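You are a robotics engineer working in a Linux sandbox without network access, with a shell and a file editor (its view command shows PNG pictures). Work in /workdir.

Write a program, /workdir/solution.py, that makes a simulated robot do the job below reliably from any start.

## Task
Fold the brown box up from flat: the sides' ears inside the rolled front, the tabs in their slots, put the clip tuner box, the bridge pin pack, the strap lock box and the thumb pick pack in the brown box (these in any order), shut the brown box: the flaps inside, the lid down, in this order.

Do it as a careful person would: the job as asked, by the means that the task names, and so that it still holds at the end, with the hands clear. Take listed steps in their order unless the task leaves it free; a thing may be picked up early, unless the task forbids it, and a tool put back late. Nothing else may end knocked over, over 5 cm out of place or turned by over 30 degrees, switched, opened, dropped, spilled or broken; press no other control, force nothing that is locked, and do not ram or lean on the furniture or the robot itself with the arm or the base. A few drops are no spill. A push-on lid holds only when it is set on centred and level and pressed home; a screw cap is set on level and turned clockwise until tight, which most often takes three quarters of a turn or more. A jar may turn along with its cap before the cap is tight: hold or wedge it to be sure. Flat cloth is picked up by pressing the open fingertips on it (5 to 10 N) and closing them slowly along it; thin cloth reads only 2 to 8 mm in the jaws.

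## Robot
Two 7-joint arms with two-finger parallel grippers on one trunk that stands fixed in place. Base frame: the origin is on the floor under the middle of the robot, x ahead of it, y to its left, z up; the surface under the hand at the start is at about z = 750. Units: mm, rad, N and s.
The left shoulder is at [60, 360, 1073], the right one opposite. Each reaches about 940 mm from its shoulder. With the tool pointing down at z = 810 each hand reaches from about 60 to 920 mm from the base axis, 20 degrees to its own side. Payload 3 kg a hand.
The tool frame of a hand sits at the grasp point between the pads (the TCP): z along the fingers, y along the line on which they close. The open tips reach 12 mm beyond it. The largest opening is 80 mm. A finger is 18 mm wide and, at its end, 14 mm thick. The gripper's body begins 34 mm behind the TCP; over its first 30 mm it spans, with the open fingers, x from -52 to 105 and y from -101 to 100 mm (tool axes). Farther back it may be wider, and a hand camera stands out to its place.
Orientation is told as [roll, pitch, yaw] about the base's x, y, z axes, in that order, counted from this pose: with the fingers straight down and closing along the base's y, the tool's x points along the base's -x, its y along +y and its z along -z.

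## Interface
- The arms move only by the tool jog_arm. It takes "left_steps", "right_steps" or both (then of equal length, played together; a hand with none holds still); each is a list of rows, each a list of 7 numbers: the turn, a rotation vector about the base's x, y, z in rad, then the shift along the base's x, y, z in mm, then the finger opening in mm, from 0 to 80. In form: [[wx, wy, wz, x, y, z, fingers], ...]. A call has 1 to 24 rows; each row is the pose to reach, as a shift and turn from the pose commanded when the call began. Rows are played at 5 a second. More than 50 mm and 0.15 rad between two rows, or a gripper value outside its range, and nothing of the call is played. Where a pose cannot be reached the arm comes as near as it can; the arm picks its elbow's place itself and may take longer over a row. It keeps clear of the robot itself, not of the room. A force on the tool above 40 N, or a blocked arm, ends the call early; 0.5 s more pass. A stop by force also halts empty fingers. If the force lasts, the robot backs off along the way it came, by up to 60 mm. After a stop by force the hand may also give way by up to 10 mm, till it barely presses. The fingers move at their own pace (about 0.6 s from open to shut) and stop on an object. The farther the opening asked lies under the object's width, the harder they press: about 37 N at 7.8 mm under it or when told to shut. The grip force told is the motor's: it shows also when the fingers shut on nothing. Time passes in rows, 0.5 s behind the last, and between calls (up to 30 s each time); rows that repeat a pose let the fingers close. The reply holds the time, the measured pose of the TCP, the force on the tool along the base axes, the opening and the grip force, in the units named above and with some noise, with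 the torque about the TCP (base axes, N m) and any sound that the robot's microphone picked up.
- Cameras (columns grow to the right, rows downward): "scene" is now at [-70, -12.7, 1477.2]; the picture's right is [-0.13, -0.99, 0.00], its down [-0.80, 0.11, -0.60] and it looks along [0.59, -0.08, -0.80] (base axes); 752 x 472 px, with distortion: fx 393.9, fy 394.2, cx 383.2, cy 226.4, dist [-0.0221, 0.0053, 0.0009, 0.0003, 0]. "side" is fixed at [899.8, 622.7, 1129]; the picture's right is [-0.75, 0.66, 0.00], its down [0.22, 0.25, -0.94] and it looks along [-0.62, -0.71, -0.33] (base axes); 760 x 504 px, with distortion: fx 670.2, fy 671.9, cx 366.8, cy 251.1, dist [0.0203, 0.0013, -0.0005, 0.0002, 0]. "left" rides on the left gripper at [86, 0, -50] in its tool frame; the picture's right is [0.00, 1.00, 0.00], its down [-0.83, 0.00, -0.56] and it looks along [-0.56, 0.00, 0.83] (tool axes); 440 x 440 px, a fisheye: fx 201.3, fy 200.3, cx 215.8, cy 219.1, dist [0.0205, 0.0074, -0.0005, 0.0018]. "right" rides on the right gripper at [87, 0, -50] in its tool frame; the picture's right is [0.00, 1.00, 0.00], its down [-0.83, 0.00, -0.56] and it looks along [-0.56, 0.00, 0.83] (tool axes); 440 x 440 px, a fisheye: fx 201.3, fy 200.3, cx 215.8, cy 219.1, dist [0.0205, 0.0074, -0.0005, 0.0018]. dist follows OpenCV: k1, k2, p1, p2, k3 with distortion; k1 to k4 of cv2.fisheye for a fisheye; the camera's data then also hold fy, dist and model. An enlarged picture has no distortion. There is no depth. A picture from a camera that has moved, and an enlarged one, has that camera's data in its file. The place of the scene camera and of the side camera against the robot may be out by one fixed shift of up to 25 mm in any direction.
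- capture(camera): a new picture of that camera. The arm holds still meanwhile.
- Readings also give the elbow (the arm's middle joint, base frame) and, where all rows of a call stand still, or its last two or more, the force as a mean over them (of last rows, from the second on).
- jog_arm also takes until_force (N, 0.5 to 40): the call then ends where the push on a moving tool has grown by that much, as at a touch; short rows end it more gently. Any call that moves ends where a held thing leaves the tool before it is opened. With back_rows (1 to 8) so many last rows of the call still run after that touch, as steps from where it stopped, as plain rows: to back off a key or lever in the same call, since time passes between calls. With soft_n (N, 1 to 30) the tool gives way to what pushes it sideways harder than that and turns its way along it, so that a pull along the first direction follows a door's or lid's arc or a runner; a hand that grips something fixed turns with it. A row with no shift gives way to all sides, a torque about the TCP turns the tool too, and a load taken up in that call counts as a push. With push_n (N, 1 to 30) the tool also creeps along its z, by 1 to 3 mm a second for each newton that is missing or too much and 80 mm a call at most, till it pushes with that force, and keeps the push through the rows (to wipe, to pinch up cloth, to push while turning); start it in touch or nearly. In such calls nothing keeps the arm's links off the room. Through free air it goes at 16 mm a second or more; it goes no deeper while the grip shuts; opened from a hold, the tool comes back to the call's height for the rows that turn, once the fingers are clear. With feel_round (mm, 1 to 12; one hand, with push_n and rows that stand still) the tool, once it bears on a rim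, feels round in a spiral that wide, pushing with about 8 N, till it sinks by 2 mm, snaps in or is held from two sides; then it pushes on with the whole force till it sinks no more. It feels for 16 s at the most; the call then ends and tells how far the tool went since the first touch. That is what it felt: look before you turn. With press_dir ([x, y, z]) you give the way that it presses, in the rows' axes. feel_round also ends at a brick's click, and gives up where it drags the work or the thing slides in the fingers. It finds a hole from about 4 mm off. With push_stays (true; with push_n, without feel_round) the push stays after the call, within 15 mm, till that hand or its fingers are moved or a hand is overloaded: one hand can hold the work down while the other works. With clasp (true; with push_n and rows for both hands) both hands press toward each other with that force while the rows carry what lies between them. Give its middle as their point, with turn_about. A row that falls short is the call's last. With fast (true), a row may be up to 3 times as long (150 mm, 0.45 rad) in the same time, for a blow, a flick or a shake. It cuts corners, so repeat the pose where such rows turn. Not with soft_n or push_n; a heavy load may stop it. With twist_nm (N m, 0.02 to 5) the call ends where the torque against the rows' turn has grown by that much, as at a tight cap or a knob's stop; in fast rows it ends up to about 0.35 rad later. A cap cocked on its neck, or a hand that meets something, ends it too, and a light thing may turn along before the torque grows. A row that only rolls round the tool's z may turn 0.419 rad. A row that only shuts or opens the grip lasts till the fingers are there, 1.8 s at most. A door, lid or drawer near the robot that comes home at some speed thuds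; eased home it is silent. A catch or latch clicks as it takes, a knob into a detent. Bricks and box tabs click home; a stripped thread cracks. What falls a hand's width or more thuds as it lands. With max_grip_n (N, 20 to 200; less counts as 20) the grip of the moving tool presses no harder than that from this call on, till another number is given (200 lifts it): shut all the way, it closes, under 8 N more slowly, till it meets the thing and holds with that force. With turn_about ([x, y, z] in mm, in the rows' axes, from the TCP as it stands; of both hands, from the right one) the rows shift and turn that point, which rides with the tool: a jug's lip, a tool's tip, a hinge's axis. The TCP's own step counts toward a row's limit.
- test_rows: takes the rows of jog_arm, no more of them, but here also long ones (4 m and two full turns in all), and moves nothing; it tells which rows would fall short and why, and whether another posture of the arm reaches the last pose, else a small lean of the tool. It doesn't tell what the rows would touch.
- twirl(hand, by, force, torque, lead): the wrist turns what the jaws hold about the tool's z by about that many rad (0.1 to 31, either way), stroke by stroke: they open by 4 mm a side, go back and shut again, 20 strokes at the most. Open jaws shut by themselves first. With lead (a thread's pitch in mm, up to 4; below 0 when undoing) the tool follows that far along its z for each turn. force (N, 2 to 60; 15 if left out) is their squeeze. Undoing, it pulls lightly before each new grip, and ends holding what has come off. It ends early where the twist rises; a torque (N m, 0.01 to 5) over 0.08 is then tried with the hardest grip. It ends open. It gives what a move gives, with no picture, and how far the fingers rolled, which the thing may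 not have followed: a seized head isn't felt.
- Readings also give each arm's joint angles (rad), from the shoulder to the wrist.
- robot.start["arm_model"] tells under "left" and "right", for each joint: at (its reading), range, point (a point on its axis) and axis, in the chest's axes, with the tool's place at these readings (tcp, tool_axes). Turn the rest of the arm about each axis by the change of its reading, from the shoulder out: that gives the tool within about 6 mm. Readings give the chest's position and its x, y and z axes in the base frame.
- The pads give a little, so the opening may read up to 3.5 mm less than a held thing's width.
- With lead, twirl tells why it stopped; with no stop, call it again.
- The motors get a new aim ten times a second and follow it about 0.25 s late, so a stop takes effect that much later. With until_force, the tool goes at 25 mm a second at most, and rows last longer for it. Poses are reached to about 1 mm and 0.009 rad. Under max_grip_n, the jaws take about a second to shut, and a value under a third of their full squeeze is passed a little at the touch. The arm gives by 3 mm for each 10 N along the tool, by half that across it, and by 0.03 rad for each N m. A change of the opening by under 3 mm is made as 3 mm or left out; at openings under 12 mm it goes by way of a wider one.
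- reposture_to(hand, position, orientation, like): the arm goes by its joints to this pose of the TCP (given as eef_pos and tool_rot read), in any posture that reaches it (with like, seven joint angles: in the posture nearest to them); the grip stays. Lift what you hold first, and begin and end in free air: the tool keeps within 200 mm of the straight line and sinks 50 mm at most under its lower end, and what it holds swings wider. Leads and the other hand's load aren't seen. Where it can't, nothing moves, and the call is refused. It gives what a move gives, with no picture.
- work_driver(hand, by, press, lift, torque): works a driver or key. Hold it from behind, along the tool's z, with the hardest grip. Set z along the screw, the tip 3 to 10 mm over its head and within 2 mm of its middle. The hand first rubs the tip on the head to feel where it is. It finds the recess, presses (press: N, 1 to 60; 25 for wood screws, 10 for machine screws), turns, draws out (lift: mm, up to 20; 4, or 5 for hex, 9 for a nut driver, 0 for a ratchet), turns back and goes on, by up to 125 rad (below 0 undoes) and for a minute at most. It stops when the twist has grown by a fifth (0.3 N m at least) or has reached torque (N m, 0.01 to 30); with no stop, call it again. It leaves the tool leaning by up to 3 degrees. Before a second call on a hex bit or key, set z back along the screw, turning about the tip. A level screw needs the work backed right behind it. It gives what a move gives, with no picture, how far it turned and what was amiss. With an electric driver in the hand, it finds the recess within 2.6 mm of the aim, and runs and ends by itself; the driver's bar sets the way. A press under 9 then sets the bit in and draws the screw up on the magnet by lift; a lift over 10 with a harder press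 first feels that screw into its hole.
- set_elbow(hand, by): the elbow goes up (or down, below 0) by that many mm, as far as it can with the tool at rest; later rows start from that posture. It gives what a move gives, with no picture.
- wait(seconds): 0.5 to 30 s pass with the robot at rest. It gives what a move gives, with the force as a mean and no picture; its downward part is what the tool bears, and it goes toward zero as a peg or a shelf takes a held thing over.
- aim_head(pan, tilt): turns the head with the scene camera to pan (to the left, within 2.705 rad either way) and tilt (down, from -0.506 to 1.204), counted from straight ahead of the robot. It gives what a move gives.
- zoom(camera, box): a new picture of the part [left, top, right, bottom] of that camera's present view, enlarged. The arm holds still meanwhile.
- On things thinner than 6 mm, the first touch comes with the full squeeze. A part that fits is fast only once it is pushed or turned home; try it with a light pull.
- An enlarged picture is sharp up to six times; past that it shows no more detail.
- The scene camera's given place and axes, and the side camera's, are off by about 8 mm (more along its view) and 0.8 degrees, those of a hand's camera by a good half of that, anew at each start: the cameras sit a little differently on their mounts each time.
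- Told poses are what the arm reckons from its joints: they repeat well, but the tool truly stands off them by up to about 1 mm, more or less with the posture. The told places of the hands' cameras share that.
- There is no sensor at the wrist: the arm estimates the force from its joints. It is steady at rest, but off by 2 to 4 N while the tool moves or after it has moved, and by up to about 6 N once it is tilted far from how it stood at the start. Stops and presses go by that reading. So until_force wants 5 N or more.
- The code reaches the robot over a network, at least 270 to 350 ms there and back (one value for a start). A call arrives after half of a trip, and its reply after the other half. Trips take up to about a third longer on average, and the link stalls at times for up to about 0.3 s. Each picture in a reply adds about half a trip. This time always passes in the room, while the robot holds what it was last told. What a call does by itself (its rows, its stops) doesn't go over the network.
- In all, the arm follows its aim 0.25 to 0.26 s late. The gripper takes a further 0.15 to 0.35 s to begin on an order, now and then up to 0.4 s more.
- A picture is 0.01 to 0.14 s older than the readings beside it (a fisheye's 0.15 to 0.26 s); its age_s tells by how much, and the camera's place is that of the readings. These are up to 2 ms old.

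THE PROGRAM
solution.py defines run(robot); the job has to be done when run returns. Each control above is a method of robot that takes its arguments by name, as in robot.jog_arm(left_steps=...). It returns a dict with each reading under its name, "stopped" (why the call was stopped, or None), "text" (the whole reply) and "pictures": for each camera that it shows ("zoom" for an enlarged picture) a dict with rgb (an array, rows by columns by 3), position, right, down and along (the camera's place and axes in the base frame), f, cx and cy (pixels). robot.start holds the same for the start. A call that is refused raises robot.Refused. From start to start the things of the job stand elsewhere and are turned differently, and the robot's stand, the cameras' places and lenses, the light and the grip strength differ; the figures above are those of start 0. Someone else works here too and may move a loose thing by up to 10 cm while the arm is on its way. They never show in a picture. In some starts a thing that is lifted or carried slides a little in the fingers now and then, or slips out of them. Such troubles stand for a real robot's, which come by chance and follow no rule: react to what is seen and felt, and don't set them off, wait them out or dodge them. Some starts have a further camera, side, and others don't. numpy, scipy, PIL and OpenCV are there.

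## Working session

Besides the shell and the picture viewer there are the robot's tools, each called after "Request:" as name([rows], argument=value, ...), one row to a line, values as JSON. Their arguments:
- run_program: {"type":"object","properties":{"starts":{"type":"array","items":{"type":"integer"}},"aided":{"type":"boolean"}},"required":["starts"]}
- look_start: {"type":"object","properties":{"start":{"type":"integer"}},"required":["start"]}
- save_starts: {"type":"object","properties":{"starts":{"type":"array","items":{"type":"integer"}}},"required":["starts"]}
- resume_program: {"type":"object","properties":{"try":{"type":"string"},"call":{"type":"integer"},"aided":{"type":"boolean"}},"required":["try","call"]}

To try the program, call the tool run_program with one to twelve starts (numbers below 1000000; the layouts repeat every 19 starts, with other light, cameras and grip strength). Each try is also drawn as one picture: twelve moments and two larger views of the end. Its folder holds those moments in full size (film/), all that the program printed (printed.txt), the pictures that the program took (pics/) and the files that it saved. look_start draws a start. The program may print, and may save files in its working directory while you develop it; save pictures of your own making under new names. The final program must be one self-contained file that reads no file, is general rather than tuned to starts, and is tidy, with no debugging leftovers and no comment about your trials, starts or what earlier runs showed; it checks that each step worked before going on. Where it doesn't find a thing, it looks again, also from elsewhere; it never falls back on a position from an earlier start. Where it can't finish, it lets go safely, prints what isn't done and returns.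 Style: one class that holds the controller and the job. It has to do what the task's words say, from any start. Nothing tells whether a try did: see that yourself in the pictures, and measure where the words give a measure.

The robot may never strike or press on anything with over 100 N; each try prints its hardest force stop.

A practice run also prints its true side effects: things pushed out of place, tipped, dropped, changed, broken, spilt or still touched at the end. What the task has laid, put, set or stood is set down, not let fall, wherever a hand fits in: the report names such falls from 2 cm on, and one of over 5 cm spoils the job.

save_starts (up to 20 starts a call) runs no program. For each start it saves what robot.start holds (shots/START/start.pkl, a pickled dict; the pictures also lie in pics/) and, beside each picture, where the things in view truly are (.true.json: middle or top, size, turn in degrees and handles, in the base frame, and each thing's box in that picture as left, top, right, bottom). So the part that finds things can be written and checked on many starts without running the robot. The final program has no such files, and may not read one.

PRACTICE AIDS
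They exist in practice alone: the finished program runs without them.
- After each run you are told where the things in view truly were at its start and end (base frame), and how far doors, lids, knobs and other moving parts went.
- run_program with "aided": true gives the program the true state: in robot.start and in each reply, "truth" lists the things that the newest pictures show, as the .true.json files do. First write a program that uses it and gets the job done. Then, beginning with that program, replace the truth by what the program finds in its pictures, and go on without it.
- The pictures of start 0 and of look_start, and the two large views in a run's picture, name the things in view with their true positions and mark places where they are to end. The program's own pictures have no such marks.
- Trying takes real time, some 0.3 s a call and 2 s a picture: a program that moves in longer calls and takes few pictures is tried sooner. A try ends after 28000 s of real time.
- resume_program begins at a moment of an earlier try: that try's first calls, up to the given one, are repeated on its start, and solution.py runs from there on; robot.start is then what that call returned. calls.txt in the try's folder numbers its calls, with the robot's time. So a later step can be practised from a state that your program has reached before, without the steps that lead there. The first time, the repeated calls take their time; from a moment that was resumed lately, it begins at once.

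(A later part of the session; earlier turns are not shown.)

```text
truly, parts that move: brown box right front ear turns from 90 (shut) to 0 (open) degrees: -0 at the start, -68.5 to 89.8 on the way, 89.6 at the end; brown box left lid wing turns from 90 (shut) to 0 (open) degrees: 0 at the start, -0.1 to 166.4 on the way, 89.8 at the end; brown box left back ear turns from 90 (shut) to 0 (open) degrees: 0 at the start, -55.7 to 172 on the way, 91.7 at the end; brown box inner wall turns from 90 (shut) to 0 (open) degrees: 0 at the start, 0 to 104.6 on the way, 93 at the end; brown box wall top turns from 90 (shut) to 0 (open) degrees: -0 at the start, -0 to 96.7 on the way, 86.2 at the end; brown box front wall turns from 90 (shut) to 0 (open) degrees: -0 at the start, -0.1 to 90.3 on the way, 89.4 at the end; brown box right side turns from 90 (shut) to 0 (open) degrees: -0 at the start, -0 to 158.4 on the way, 89.6 at the end; brown box lid flap turns from 90 (shut) to 0 (open) degrees: 0 at the start, -0.1 to 118.4 on the way, 85.6 at the end

start 23: the program ran to its end; ended at 797 s after 361 calls; force stops 1, the hardest at 63 N; side effects: none; picture: runs/095_start23/film.png
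truly, at the start (base frame, mm): brown box middle [405.0, -122.0, 751.0], turned -8.0 degrees; clip tuner box middle [350.0, -391.0, 759.0], turned -67.0 degrees; brown box inside top [405.0, -120.0, 753.0], turned -8.0 degrees; bridge pin pack middle [314.0, 287.0, 758.0], turned -81.0 degrees; strap lock box middle [472.0, -397.0, 759.0], turned -11.0 degrees; thumb pick pack middle [420.0, 306.0, 758.0], turned -63.0 degrees; brown box right front ear middle [482.0, -251.0, 751.0], turned to -0.0 degrees (shut 90.0, open 0.0); brown box right lid wing middle [519.0, 96.0, 751.0], turned to 0.0 degrees (shut 90.0, open 0.0); brown box inner wall middle [382.0, -294.0, 751.0], turned to 0.0 degrees (shut 90.0, open 0.0); brown box wall top middle [386.0, -266.0, 751.0], turned to -0.0 degrees (shut 90.0, open 0.0); brown box lid middle [435.0, 104.0, 751.0], turned to 0.0 degrees (shut 90.0, open 0.0); cross screwdriver middle [595.0, 170.0, 765.0], turned -97.0 degrees; brown box front wall middle [389.0, -238.0, 751.0], turned to -0.0 degrees (shut 90.0, open 0.0); brown box right back ear middle [513.0, -19.0, 751.0], turned to 0.0 degrees (shut 90.0, open 0.0); microfibre cloth middle [687.0, -352.0, 753.0], its own corners [[552.0, -240.0, 753.0], [573.0, -478.0, 754.0], [814.0, -459.0, 753.0], [793.0, -221.0, 753.0]], 100% lying open; brown box back wall middle [420.0, -6.0, 751.0], turned to -0.0 degrees (shut 90.0, open 0.0)
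truly, at the end (base frame, mm): brown box middle [436.0, -117.0, 751.0], turned 0.0 degrees; clip tuner box middle [411.0, -148.0, 762.0], turned 179.0 degrees; brown box inside top [436.0, -115.0, 753.0], turned 0.0 degrees; bridge pin pack middle [473.0, -144.0, 761.0], turned -90.0 degrees; strap lock box middle [457.0, -76.0, 762.0], turned 0.0 degrees; thumb pick pack middle [403.0, -81.0, 761.0], turned -90.0 degrees; brown box lid flap middle [438.0, 175.0, 868.0], turned to 64.1 degrees (shut 90.0, open 0.0); brown box wall top middle [435.0, -205.0, 802.0], turned to 86.4 degrees (shut 90.0, open 0.0); brown box right front ear middle [475.0, -205.0, 777.0], turned to 89.6 degrees (shut 90.0, open 0.0); brown box front wall middle [435.0, -208.0, 777.0], turned to 89.4 degrees (shut 90.0, open 0.0); brown box inner wall middle [435.0, -201.0, 777.0], turned to 92.8 degrees (shut 90.0, open 0.0); brown box left front ear middle [395.0, -205.0, 777.0], turned to 89.6 degrees (shut 90.0, open 0.0); brown box right side middle [505.0, -117.0, 777.0], turned to 89.9 degrees (shut 90.0, open 0.0); brown box right lid wing middle [502.0, 93.0, 826.0], turned to 90.0 degrees (shut 90.0, open 0.0); guitar pick middle [618.0, 386.0, 752.0], turned -60.0 degrees; cross screwdriver middle [595.0, 170.0, 765.0], turned -97.0 degrees
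truly, parts that move: brown box right front ear turns from 90 (shut) to 0 (open) degrees: -0 at the start, -57.7 to 90 on the way, 89.6 at the end; brown box right lid wing turns from 90 (shut) to 0 (open) degrees: 0 at the start, -0.1 to 169.8 on the way, 90 at the end; brown box inner wall turns from 90 (shut) to 0 (open) degrees: 0 at the start, 0 to 107.3 on the way, 92.8 at the end; brown box wall top turns from 90 (shut) to 0 (open) degrees: -0 at the start, -0 to 97.8 on the way, 86.4 at the end; brown box lid turns from 90 (shut) to 0 (open) degrees: 0 at the start, -2 to 15.6 on the way, 9.8 at the end; brown box front wall turns from 90 (shut) to 0 (open) degrees: -0 at the start, -0.1 to 90.5 on the way, 89.4 at the end; brown box right back ear turns from 90 (shut) to 0 (open) degrees: 0 at the start, -56.4 to 91.7 on the way, 89.9 at the end; brown box back wall turns from 90 (shut) to 0 (open) degrees: -0 at the start, -0.5 to 30.1 on the way, 30.1 at the end
Trouble while trying to swing the lid over: stopped in row 4 (right hand): the force on the tool passed its limit at 63 N (the readings are from after the stop); the commanded pose is now the measured one
Not done: shutting the box (the box was not found).

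start 15: the program ran to its end; ended at 691 s after 332 calls; force stops 0; side effects: none; picture: runs/095_start15/film.png
truly, at the start (base frame, mm): brown box middle [527.0, -47.0, 751.0], turned 13.0 degrees; clip tuner box middle [432.0, -263.0, 759.0], turned -83.0 degrees; brown box inside top [527.0, -46.0, 753.0], turned 13.0 degrees; bridge pin pack middle [434.0, 388.0, 758.0], turned 17.0 degrees; strap lock box middle [591.0, -343.0, 759.0], turned -127.0 degrees; thumb pick pack middle [574.0, 342.0, 758.0], turned -75.0 degrees; cross screwdriver middle [695.0, 270.0, 765.0], turned -97.0 degrees; brown box right lid wing middle [558.0, 197.0, 751.0], turned to 0.0 degrees (shut 90.0, open 0.0); brown box left front ear middle [462.0, -183.0, 751.0], turned to -0.0 degrees (shut 90.0, open 0.0); brown box right back ear middle [593.0, 87.0, 751.0], turned to 0.0 degrees (shut 90.0, open 0.0); largest hex key middle [777.0, 280.0, 765.0], turned to -0.0 degrees (shut 0.0, open 180.0); brown box inner wall middle [566.0, -216.0, 751.0], turned to 0.0 degrees (shut 90.0, open 0.0); brown box wall top middle [560.0, -189.0, 751.0], turned to -0.0 degrees (shut 90.0, open 0.0); brown box lid middle [477.0, 175.0, 751.0], turned to 0.0 degrees (shut 90.0, open 0.0); second hex key middle [783.0, 286.0, 765.0], turned to -0.0 degrees (shut 0.0, open 180.0); brown box front wall middle [553.0, -161.0, 751.0], turned to -0.0 degrees (shut 90.0, open 0.0)
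truly, at the end (base frame, mm): brown box middle [462.0, -72.0, 751.0], turned 0.0 degrees; clip tuner box middle [441.0, -107.0, 762.0], turned 180.0 degrees; brown box inside top [462.0, -71.0, 753.0], turned 0.0 degrees; bridge pin pack middle [497.0, -98.0, 761.0], turned 91.0 degrees; strap lock box middle [490.0, -31.0, 762.0], turned -180.0 degrees; thumb pick pack middle [431.0, -37.0, 761.0], turned -90.0 degrees; brown box wall top middle [463.0, -161.0, 802.0], turned to 85.6 degrees (shut 90.0, open 0.0); brown box right front ear middle [502.0, -161.0, 777.0], turned to 89.6 degrees (shut 90.0, open 0.0); brown box front wall middle [463.0, -164.0, 777.0], turned to 89.4 degrees (shut 90.0, open 0.0); brown box inner wall middle [463.0, -157.0, 777.0], turned to 93.6 degrees (shut 90.0, open 0.0); brown box lid flap middle [463.0, -153.0, 774.0], turned to 85.5 degrees (shut 90.0, open 0.0); brown box left front ear middle [423.0, -161.0, 777.0], turned to 89.6 degrees (shut 90.0, open 0.0); brown box lid middle [462.0, -66.0, 798.0], turned to 94.3 degrees (shut 90.0, open 0.0); brown box right side middle [531.0, -72.0, 777.0], turned to 89.9 degrees (shut 90.0, open 0.0); brown box right lid wing middle [527.0, -68.0, 778.0], turned to 89.7 degrees (shut 90.0, open 0.0); cross screwdriver middle [695.0, 270.0, 765.0], turned -97.0 degrees
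truly, parts that move: brown box right lid wing turns from 90 (shut) to 0 (open) degrees: 0 at the start, -0.1 to 169.7 on the way, 89.7 at the end; brown box left front ear turns from 90 (shut) to 0 (open) degrees: -0 at the start, -57.9 to 152.7 on the way, 89.6 at the end; brown box right back ear turns from 90 (shut) to 0 (open) degrees: 0 at the start, -56.4 to 91.7 on the way, 90.3 at the end; largest hex key turns from 0 (shut) to 180 (open) degrees: -0 at the start, -0 to -0 on the way, -0 at the end; brown box inner wall turns from 90 (shut) to 0 (open) degrees: 0 at the start, 0 to 109.3 on the way, 93.6 at the end; brown box wall top turns from 90 (shut) to 0 (open) degrees: -0 at the start, -0 to 97.5 on the way, 85.6 at the end; brown box lid turns from 90 (shut) to 0 (open) degrees: 0 at the start, -2.7 to 94.4 on the way, 94.3 at the end; second hex key turns from 0 (shut) to 180 (open) degrees: -0 at the start, -0 to -0 on the way, -0 at the end

start 36: the program ran to its end; ended at 894 s after 407 calls; force stops 1, the hardest at 40 N; side effects: none; picture: runs/095_start36/film.png
truly, at the start (base frame, mm): brown box middle [345.0, 21.0, 751.0], turned -21.0 degrees; clip tuner box middle [332.0, -248.0, 759.0], turned 35.0 degrees; brown box inside top [346.0, 23.0, 753.0], turned -21.0 degrees; bridge pin pack middle [295.0, 448.0, 758.0], turned -106.0 degrees; strap lock box middle [445.0, -291.0, 759.0], turned -102.0 degrees; thumb pick pack middle [387.0, 395.0, 758.0], turned -130.0 degrees; cross screwdriver middle [545.0, 320.0, 765.0], turned -97.0 degrees; brown box lid flap middle [463.0, 335.0, 751.0], turned to 0.0 degrees (shut 90.0, open 0.0); microfibre cloth middle [637.0, -202.0, 753.0], its own corners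 [[502.0, -90.0, 753.0], [523.0, -328.0, 754.0], [764.0, -309.0, 753.0], [743.0, -71.0, 753.0]], 100% lying open; brown box lid middle [425.0, 235.0, 751.0], turned to -0.0 degrees (shut 90.0, open 0.0); brown box right lid wing middle [505.0, 208.0, 751.0], turned to -0.0 degrees (shut 90.0, open 0.0); largest hex key middle [626.0, 331.0, 765.0], turned to -0.0 degrees (shut 0.0, open 180.0); second hex key middle [632.0, 336.0, 765.0], turned to -0.0 degrees (shut 0.0, open 180.0); brown box left lid wing middle [348.0, 268.0, 751.0], turned to 0.0 degrees (shut 90.0, open 0.0); third hex key middle [637.0, 342.0, 765.0], turned to -0.0 degrees (shut 0.0, open 180.0); smallest hex key middle [641.0, 348.0, 765.0], turned to -0.0 degrees (shut 0.0, open 180.0)
truly, at the end (base frame, mm): brown box middle [414.0, -76.0, 751.0], turned 0.0 degrees; clip tuner box middle [395.0, -108.0, 762.0], turned -1.0 degrees; brown box inside top [414.0, -74.0, 753.0], turned 0.0 degrees; bridge pin pack middle [450.0, -103.0, 761.0], turned -91.0 degrees; strap lock box middle [439.0, -35.0, 762.0], turned 179.0 degrees; thumb pick pack middle [383.0, -42.0, 761.0], turned -90.0 degrees; brown box wall top middle [413.0, -164.0, 802.0], turned to 87.1 degrees (shut 90.0, open 0.0); brown box right front ear middle [453.0, -164.0, 777.0], turned to 89.6 degrees (shut 90.0, open 0.0); brown box front wall middle [413.0, -167.0, 777.0], turned to 89.4 degrees (shut 90.0, open 0.0); brown box inner wall middle [413.0, -160.0, 777.0], turned to 92.0 degrees (shut 90.0, open 0.0); brown box lid flap middle [413.0, -156.0, 775.0], turned to 85.2 degrees (shut 90.0, open 0.0); cross screwdriver middle [545.0, 320.0, 765.0], turned -97.0 degrees; brown box left front ear middle [373.0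, -164.0, 777.0], turned to 89.6 degrees (shut 90.0, open 0.0); brown box lid middle [414.0, -69.0, 798.0], turned to 94.5 degrees (shut 90.0, open 0.0); largest hex key middle [626.0, 331.0, 765.0], turned to -0.0 degrees (shut 0.0, open 180.0); brown box right side middle [483.0, -76.0, 777.0], turned to 89.8 degrees (shut 90.0, open 0.0)
truly, parts that move: brown box lid flap turns from 90 (shut) to 0 (open) degrees: 0 at the start, 0 to 115.6 on the way, 85.2 at the end; brown box lid turns from 90 (shut) to 0 (open) degrees: -0 at the start, -3.6 to 94.5 on the way, 94.5 at the end; brown box right lid wing turns from 90 (shut) to 0 (open) degrees: -0 at the start, -0.1 to 172 on the way, 89.9 at the end; largest hex key turns from 0 (shut) to 180 (open) degrees: -0 at the start, -0 to -0 on the way, -0 at the end; second hex key turns from 0 (shut) to 180 (open) degrees: -0 at the start, -0 to -0 on the way, -0 at the end; brown box left lid wing turns from 90 (shut) to 0 (open) degrees: 0 at the start, 0 to 172 on the way, 93.5 at the end; third hex key turns from 0 (shut) to 180 (open) degrees: -0 at the start, -0 to -0 on the way, -0 at the end; smallest hex key turns from 0 (shut) to 180 (open) degrees: -0 at the start, -0 to -0 on the way, -0 at the end
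Trouble while trying to pack the thumb pick pack: out of reach
Trouble while trying to swing the lid over: stopped in row 3 (right hand): the force on the tool passed its limit at 40 N (the readings are from after the stop); the commanded pose is now the measured one

start 30: the program ran to its end; ended at 759 s after 367 calls; force stops 0; side effects: none; picture: runs/095_start30/film.png
truly, at the start (base frame, mm): brown box middle [483.0, -132.0, 751.0], turned -11.0 degrees; clip tuner box middle [414.0, -395.0, 759.0], turned -79.0 degrees; brown box inside top [483.0, -130.0, 753.0], turned -11.0 degrees; bridge pin pack middle [387.0, 321.0, 758.0], turned -129.0 degrees; strap lock box middle [546.0, -351.0, 759.0], turned -97.0 degrees; thumb pick pack middle [489.0, 282.0, 758.0], turned -132.0 degrees; cross screwdriver middle [645.0, 220.0, 765.0], turned -97.0 degrees; largest hex key middle [727.0, 230.0, 765.0], turned to -0.0 degrees (shut 0.0, open 180.0); second hex key middle [733.0, 236.0, 765.0], turned to -0.0 degrees (shut 0.0, open 180.0); third hex key middle [737.0, 241.0, 765.0], turned to -0.0 degrees (shut 0.0, open 180.0); smallest hex key middle [741.0, 247.0, 765.0], turned to -0.0 degrees (shut 0.0, open 180.0); folding hex key set middle [735.0, 230.0, 761.0], turned -78.0 degrees; felt polishing block middle [730.0, 70.0, 763.0], turned -18.0 degrees; brown box right lid wing middle [609.0, 80.0, 751.0], turned to -0.0 degrees (shut 90.0, open 0.0); brown box lid flap middle [546.0, 197.0, 751.0], turned to 0.0 degrees (shut 90.0, open 0.0); brown box lid middle [526.0, 92.0, 751.0], turned to -0.0 degrees (shut 90.0, open 0.0)
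truly, at the end (base frame, mm): brown box middle [457.0, -114.0, 751.0], turned 0.0 degrees; clip tuner box middle [402.0, -421.0, 759.0], turned 179.0 degrees; brown box inside top [457.0, -112.0, 753.0], turned 0.0 degrees; bridge pin pack middle [387.0, 321.0, 758.0], turned -129.0 degrees; strap lock box middle [587.0, -376.0, 759.0], turned -89.0 degrees; thumb pick pack middle [488.0, 299.0, 758.0], turned -90.0 degrees; brown box wall top middle [457.0, -203.0, 802.0], turned to 79.3 degrees (shut 90.0, open 0.0); brown box lid flap middle [458.0, 209.0, 777.0], turned to 62.6 degrees (shut 90.0, open 0.0); brown box right front ear middle [497.0, -203.0, 777.0], turned to 89.6 degrees (shut 90.0, open 0.0); brown box front wall middle [457.0, -206.0, 777.0], turned to 89.5 degrees (shut 90.0, open 0.0); brown box inner wall middle [457.0, -199.0, 778.0], turned to 99.7 degrees (shut 90.0, open 0.0); brown box left front ear middle [417.0, -202.0, 777.0], turned to 89.6 degrees (shut 90.0, open 0.0); brown box right lid wing middle [523.0, 117.0, 776.0], turned to 89.9 degrees (shut 90.0, open 0.0); cross screwdriver middle [645.0, 220.0, 765.0], turned -97.0 degrees; brown box lid middle [458.0, 114.0, 756.0], turned to -1.1 degrees (shut 90.0, open 0.0); brown box left lid wing middle [394.0, 117.0, 776.0], turned to 90.7 degrees (shut 90.0, open 0.0)
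truly, parts that move: largest hex key turns from 0 (shut) to 180 (open) degrees: -0 at the start, -0 to -0 on the way, -0 at the end; second hex key turns from 0 (shut) to 180 (open) degrees: -0 at the start, -0 to -0 on the way, -0 at the end; third hex key turns from 0 (shut) to 180 (open) degrees: -0 at the start, -0 to -0 on the way, -0 at the end; smallest hex key turns from 0 (shut) to 180 (open) degrees: -0 at the start, -0 to -0 on the way, -0 at the end; brown box right lid wing turns from 90 (shut) to 0 (open) degrees: -0 at the start, -0.1 to 171.6 on the way, 89.9 at the end; brown box lid flap turns from 90 (shut) to 0 (open) degrees: 0 at the start, 0 to 93.9 on the way, 62.6 at the end; brown box lid turns from 90 (shut) to 0 (open) degrees: -0 at the start, -2.9 to 9.2 on the way, -1.1 at the end; brown box right front ear turns from 90 (shut) to 0 (open) degrees: 0 at the start, -53.2 to 89.9 on the way, 89.6 at the end
Trouble while trying to pack the clip tuner box: the clip tuner box does not lie where it was seen
Trouble while trying to pack the clip tuner box: the clip tuner box does not lie where it was seen
Trouble while trying to pack the clip tuner box: the clip tuner box does not lie where it was seen
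Trouble while trying to pack the clip tuner box: the clip tuner box does not lie where it was seen
Trouble while trying to pack the clip tuner box: the clip tuner box does not lie where it was seen
Not done: packing the goods, shutting the box (could not pack the clip tuner box).

start 28: the program ran to its end; ended at 350 s after 147 calls; force stops 0; side effects: none; picture: runs/095_start28/film.png
truly, at the start (base frame, mm): brown box middle [602.0, -53.0, 751.0], turned -11.0 degrees; clip tuner box middle [561.0, -379.0, 759.0], turned -51.0 degrees; brown box inside top [602.0, -51.0, 753.0], turned -11.0 degrees; bridge pin pack middle [575.0, 362.0, 758.0], turned -77.0 degrees; strap lock box middle [705.0, -387.0, 759.0], turned 65.0 degrees; thumb pick pack middle [694.0, 354.0, 758.0], turned -164.0 degrees; brown box left lid wing middle [562.0, 190.0, 751.0], turned to 0.0 degrees (shut 90.0, open 0.0); brown box lid flap middle [664.0, 276.0, 751.0], turned to 0.0 degrees (shut 90.0, open 0.0); brown box inner wall middle [570.0, -223.0, 751.0], turned to 0.0 degrees (shut 90.0, open 0.0); brown box lid middle [644.0, 171.0, 751.0], turned to 0.0 degrees (shut 90.0, open 0.0); brown box left front ear middle [488.0, -151.0, 751.0], turned to -0.0 degrees (shut 90.0, open 0.0); brown box wall top middle [575.0, -196.0, 751.0], turned to -0.0 degrees (shut 90.0, open 0.0); brown box front wall middle [580.0, -168.0, 751.0], turned to -0.0 degrees (shut 90.0, open 0.0); brown box right lid wing middle [728.0, 159.0, 751.0], turned to 0.0 degrees (shut 90.0, open 0.0); brown box left back ear middle [531.0, 79.0, 751.0], turned to 0.0 degrees (shut 90.0, open 0.0); cross screwdriver middle [795.0, 220.0, 765.0], turned -97.0 degrees
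truly, at the end (base frame, mm): brown box middle [617.0, -63.0, 751.0], turned 9.0 degrees; clip tuner box middle [561.0, -379.0, 759.0], turned -51.0 degrees; brown box inside top [617.0, -62.0, 753.0], turned 9.0 degrees; bridge pin pack middle [575.0, 362.0, 758.0], turned -77.0 degrees; strap lock box middle [705.0, -387.0, 759.0], turned 65.0 degrees; thumb pick pack middle [694.0, 354.0, 758.0], turned -164.0 degrees; brown box inner wall middle [646.0, -234.0, 752.0], turned to 0.0 degrees (shut 90.0, open 0.0); brown box wall top middle [641.0, -207.0, 752.0], turned to -0.1 degrees (shut 90.0, open 0.0); brown box right front ear middle [721.0, -165.0, 770.0], turned to 0.1 degrees (shut 90.0, open 0.0); brown box front wall middle [636.0, -179.0, 752.0], turned to 0.0 degrees (shut 90.0, open 0.0); brown box left front ear middle [550.0, -194.0, 768.0], turned to 0.0 degrees (shut 90.0, open 0.0); brown box lid flap middle [562.0, 267.0, 752.0], turned to 0.4 degrees (shut 90.0, open 0.0); brown box right lid wing middle [643.0, 176.0, 771.0], turned to 89.2 degrees (shut 90.0, open 0.0); cross screwdriver middle [795.0, 220.0, 765.0], turned -97.0 degrees; brown box lid middle [580.0, 162.0, 752.0], turned to -0.3 degrees (shut 90.0, open 0.0); brown box right side middle [702.0, -49.0, 770.0], turned to 47.8 degrees (shut 90.0, open 0.0)
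truly, parts that move: brown box left lid wing turns from 90 (shut) to 0 (open) degrees: 0 at the start, -0.1 to 40.8 on the way, 12.5 at the end; brown box lid flap turns from 90 (shut) to 0 (open) degrees: 0 at the start, 0 to 0.4 on the way, 0.4 at the end; brown box inner wall turns from 90 (shut) to 0 (open) degrees: 0 at the start, 0 to 0.1 on the way, 0 at the end; brown box lid turns from 90 (shut) to 0 (open) degrees: 0 at the start, -1.4 to 8.7 on the way, -0.3 at the end; brown box left front ear turns from 90 (shut) to 0 (open) degrees: -0 at the start, -0 to -0 on the way, 0 at the end; brown box wall top turns from 90 (shut) to 0 (open) degrees: -0 at the start, -0.1 to -0 on the way, -0.1 at the end; brown box front wall turns from 90 (shut) to 0 (open) degrees: -0 at the start, -0 to 1.4 on the way, 0 at the end; brown box right lid wing turns from 90 (shut) to 0 (open) degrees: 0 at the start, -0.1 to 163.7 on the way, 89.2 at the end
Not done: folding the box up, packing the goods, shutting the box (could not fold the near wing and far wing).

start 27: the program ran to its end; ended at 747 s after 354 calls; force stops 0; side effects: none; picture: runs/095_start27/film.png
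truly, at the start (base frame, mm): brown box middle [485.0, -165.0, 751.0], turned 6.0 degrees; clip tuner box middle [469.0, -442.0, 759.0], turned -82.0 degrees; brown box inside top [485.0, -164.0, 753.0], turned 6.0 degrees; bridge pin pack middle [438.0, 317.0, 758.0], turned 7.0 degrees; strap lock box middle [546.0, -430.0, 759.0], turned -75.0 degrees; thumb pick pack middle [619.0, 248.0, 758.0], turned -78.0 degrees; brown box wall top middle [501.0, -310.0, 751.0], turned to -0.0 degrees (shut 90.0, open 0.0); brown box front wall middle [498.0, -281.0, 751.0], turned to -0.0 degrees (shut 90.0, open 0.0); brown box inner wall middle [504.0, -337.0, 751.0], turned to 0.0 degrees (shut 90.0, open 0.0); brown box left front ear middle [405.0, -292.0, 751.0], turned to -0.0 degrees (shut 90.0, open 0.0); brown box right lid wing middle [543.0, 74.0, 751.0], turned to 0.0 degrees (shut 90.0, open 0.0); brown box lid middle [460.0, 62.0, 751.0], turned to 0.0 degrees (shut 90.0, open 0.0); brown box lid flap middle [448.0, 168.0, 751.0], turned to 0.0 degrees (shut 90.0, open 0.0); brown box right front ear middle [591.0, -272.0, 751.0], turned to -0.0 degrees (shut 90.0, open 0.0); brown box left side middle [392.0, -176.0, 751.0], turned to -0.0 degrees (shut 90.0, open 0.0); brown box left lid wing middle [376.0, 56.0, 751.0], turned to 0.0 degrees (shut 90.0, open 0.0)
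truly, at the end (base frame, mm): brown box middle [461.0, -114.0, 751.0], turned 0.0 degrees; clip tuner box middle [440.0, -146.0, 762.0], turned 179.0 degrees; brown box inside top [461.0, -112.0, 753.0], turned 0.0 degrees; bridge pin pack middle [496.0, -141.0, 761.0], turned 90.0 degrees; strap lock box middle [486.0, -72.0, 762.0], turned -180.0 degrees; thumb pick pack middle [428.0, -79.0, 761.0], turned -91.0 degrees; brown box wall top middle [462.0, -203.0, 802.0], turned to 79.6 degrees (shut 90.0, open 0.0); brown box right front ear middle [501.0, -202.0, 776.0], turned to 89.6 degrees (shut 90.0, open 0.0); brown box front wall middle [462.0, -206.0, 777.0], turned to 89.5 degrees (shut 90.0, open 0.0); brown box inner wall middle [462.0, -199.0, 778.0], turned to 99.5 degrees (shut 90.0, open 0.0); brown box lid flap middle [462.0, -194.0, 775.0], turned to 85.6 degrees (shut 90.0, open 0.0); brown box left front ear middle [422.0, -203.0, 777.0], turned to 89.6 degrees (shut 90.0, open 0.0); brown box lid middle [461.0, -107.0, 798.0], turned to 94.3 degrees (shut 90.0, open 0.0); brown box right side middle [530.0, -114.0, 777.0], turned to 90.1 degrees (shut 90.0, open 0.0); brown box right lid wing middle [526.0, -110.0, 779.0], turned to 90.0 degrees (shut 90.0, open 0.0); brown box left lid wing middle [399.0, -110.0, 779.0], turned to 96.6 degrees (shut 90.0, open 0.0)
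truly, parts that move: brown box wall top turns from 90 (shut) to 0 (open) degrees: -0 at the start, -0 to 83.9 on the way, 79.6 at the end; brown box front wall turns from 90 (shut) to 0 (open) degrees: -0 at the start, -0.1 to 90.6 on the way, 89.5 at the end; brown box inner wall turns from 90 (shut) to 0 (open) degrees: 0 at the start, 0 to 121.5 on the way, 99.5 at the end; brown box left front ear turns from 90 (shut) to 0 (open) degrees: -0 at the start, -54.4 to 155.7 on the way, 89.6 at the end; brown box right lid wing turns from 90 (shut) to 0 (open) degrees: 0 at the start, -0.1 to 168.4 on the way, 90 at the end; brown box lid turns from 90 (shut) to 0 (open) degrees: 0 at the start, -2.3 to 94.3 on the way, 94.3 at the end; brown box lid flap turns from 90 (shut) to 0 (open) degrees: 0 at the start, 0 to 118.3 on the way, 85.6 at the end; brown box right front ear turns from 90 (shut) to 0 (open) degrees: -0 at the start, -57.1 to 91.3 on the way, 89.6 at the end

start 43: the program ran to its end; ended at 836 s after 387 calls; force stops 0; side effects: none; picture: runs/095_start43/film.png
truly, at the start (base frame, mm): brown box middle [330.0, 4.0, 751.0], turned -17.0 degrees; clip tuner box middle [317.0, -297.0, 759.0], turned -78.0 degrees; brown box inside top [330.0, 6.0, 753.0], turned -17.0 degrees; bridge pin pack middle [290.0, 462.0, 758.0], turned -162.0 degrees; strap lock box middle [409.0, -273.0, 759.0], turned -159.0 degrees; thumb pick pack middle [458.0, 434.0, 758.0], turned -90.0 degrees; brown box lid flap middle [425.0, 325.0, 751.0], turned to 0.0 degrees (shut 90.0, open 0.0); cross screwdriver middle [545.0, 320.0, 765.0], turned -97.0 degrees; brown box lid middle [395.0, 223.0, 751.0], turned to 0.0 degrees (shut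 90.0, open 0.0); brown box right lid wing middle [476.0, 202.0, 751.0], turned to 0.0 degrees (shut 90.0, open 0.0); microfibre cloth middle [637.0, -202.0, 753.0], its own corners [[502.0, -90.0, 753.0], [523.0, -328.0, 754.0], [764.0, -309.0, 753.0], [743.0, -71.0, 753.0]], 100% lying open; brown box left lid wing middle [315.0, 250.0, 751.0], turned to 0.0 degrees (shut 90.0, open 0.0); largest hex key middle [627.0, 330.0, 765.0], turned to -0.0 degrees (shut 0.0, open 180.0); second hex key middle [633.0, 336.0, 765.0], turned to -0.0 degrees (shut 0.0, open 180.0); third hex key middle [638.0, 342.0, 765.0], turned to -0.0 degrees (shut 0.0, open 180.0); smallest hex key middle [641.0, 347.0, 765.0], turned to -0.0 degrees (shut 0.0, open 180.0)
truly, at the end (base frame, mm): brown box middle [411.0, -61.0, 751.0], turned 3.0 degrees; clip tuner box middle [387.0, -95.0, 762.0], turned -178.0 degrees; brown box inside top [411.0, -59.0, 753.0], turned 3.0 degrees; bridge pin pack middle [448.0, -85.0, 761.0], turned -87.0 degrees; strap lock box middle [433.0, -17.0, 762.0], turned -178.0 degrees; thumb pick pack middle [378.0, -26.0, 761.0], turned -87.0 degrees; brown box wall top middle [415.0, -149.0, 802.0], turned to 88.0 degrees (shut 90.0, open 0.0); brown box right front ear middle [455.0, -147.0, 777.0], turned to 89.6 degrees (shut 90.0, open 0.0); brown box front wall middle [415.0, -152.0, 777.0], turned to 89.4 degrees (shut 90.0, open 0.0); brown box inner wall middle [415.0, -145.0, 777.0], turned to 91.2 degrees (shut 90.0, open 0.0); brown box lid flap middle [415.0, -141.0, 775.0], turned to 85.4 degrees (shut 90.0, open 0.0); cross screwdriver middle [545.0, 320.0, 765.0], turned -97.0 degrees; brown box left front ear middle [375.0, -151.0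, 777.0], turned to 89.6 degrees (shut 90.0, open 0.0); brown box lid middle [411.0, -54.0, 799.0], turned to 94.3 degrees (shut 90.0, open 0.0); largest hex key middle [627.0, 330.0, 765.0], turned to -0.0 degrees (shut 0.0, open 180.0); brown box right side middle [480.0, -58.0, 777.0], turned to 89.8 degrees (shut 90.0, open 0.0)
truly, parts that move: brown box lid flap turns from 90 (shut) to 0 (open) degrees: 0 at the start, -0.1 to 119.4 on the way, 85.4 at the end; brown box lid turns from 90 (shut) to 0 (open) degrees: 0 at the start, -2.4 to 94.3 on the way, 94.3 at the end; brown box right lid wing turns from 90 (shut) to 0 (open) degrees: 0 at the start, -0.1 to 169.1 on the way, 89.4 at the end; brown box left lid wing turns from 90 (shut) to 0 (open) degrees: 0 at the start, -0.1 to 163.4 on the way, 88.2 at the end; largest hex key turns from 0 (shut) to 180 (open) degrees: -0 at the start, -0 to -0 on the way, -0 at the end; second hex key turns from 0 (shut) to 180 (open) degrees: -0 at the start, -0 to -0 on the way, -0 at the end; third hex key turns from 0 (shut) to 180 (open) degrees: -0 at the start, -0 to -0 on the way, -0 at the end; smallest hex key turns from 0 (shut) to 180 (open) degrees: -0 at the start, -0 to -0 on the way, -0 at the end
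```

```bash
cd /workdir; ls; cp -r fin fin_095 2>/dev/null; ls fin; wc -l fin/*.py
```

```text
dev
fin
fin_063
fin_067
fin_080
fin_081
fin_088
pics
runs
shots
solution.py
start0
P.py
dev.py
geo.py
job.py
kb.py
kc.py
kd.py
ke.py
kf.py
kg.py
kh.py
kmap.py
krec.py
ksim.py
mk.sh
old
pose.py
probe.py
pshow.py
see.py
show.py
sub.py
surveys.pkl
t10.py
t11.py
t3.py
t5.py
t6.py
t7.py
t8.py
t9.py
top.py
x1.py
x2.py
x3.py
x4.py
  1491 fin/P.py
   173 fin/dev.py
   105 fin/geo.py
   823 fin/job.py
    42 fin/kb.py
    28 fin/kc.py
    26 fin/kd.py
    21 fin/ke.py
     9 fin/kf.py
    21 fin/kg.py
     9 fin/kh.py
    29 fin/kmap.py
    33 fin/krec.py
   124 fin/ksim.py
   239 fin/pose.py
    24 fin/probe.py
    11 fin/pshow.py
   324 fin/see.py
    30 fin/show.py
     2 fin/sub.py
    14 fin/t10.py
    11 fin/t11.py
    23 fin/t3.py
     9 fin/t5.py
    31 fin/t6.py
    18 fin/t7.py
    17 fin/t8.py
    18 fin/t9.py
    16 fin/top.py
    21 fin/x1.py
    11 fin/x2.py
    11 fin/x3.py
    16 fin/x4.py
  3780 total
```

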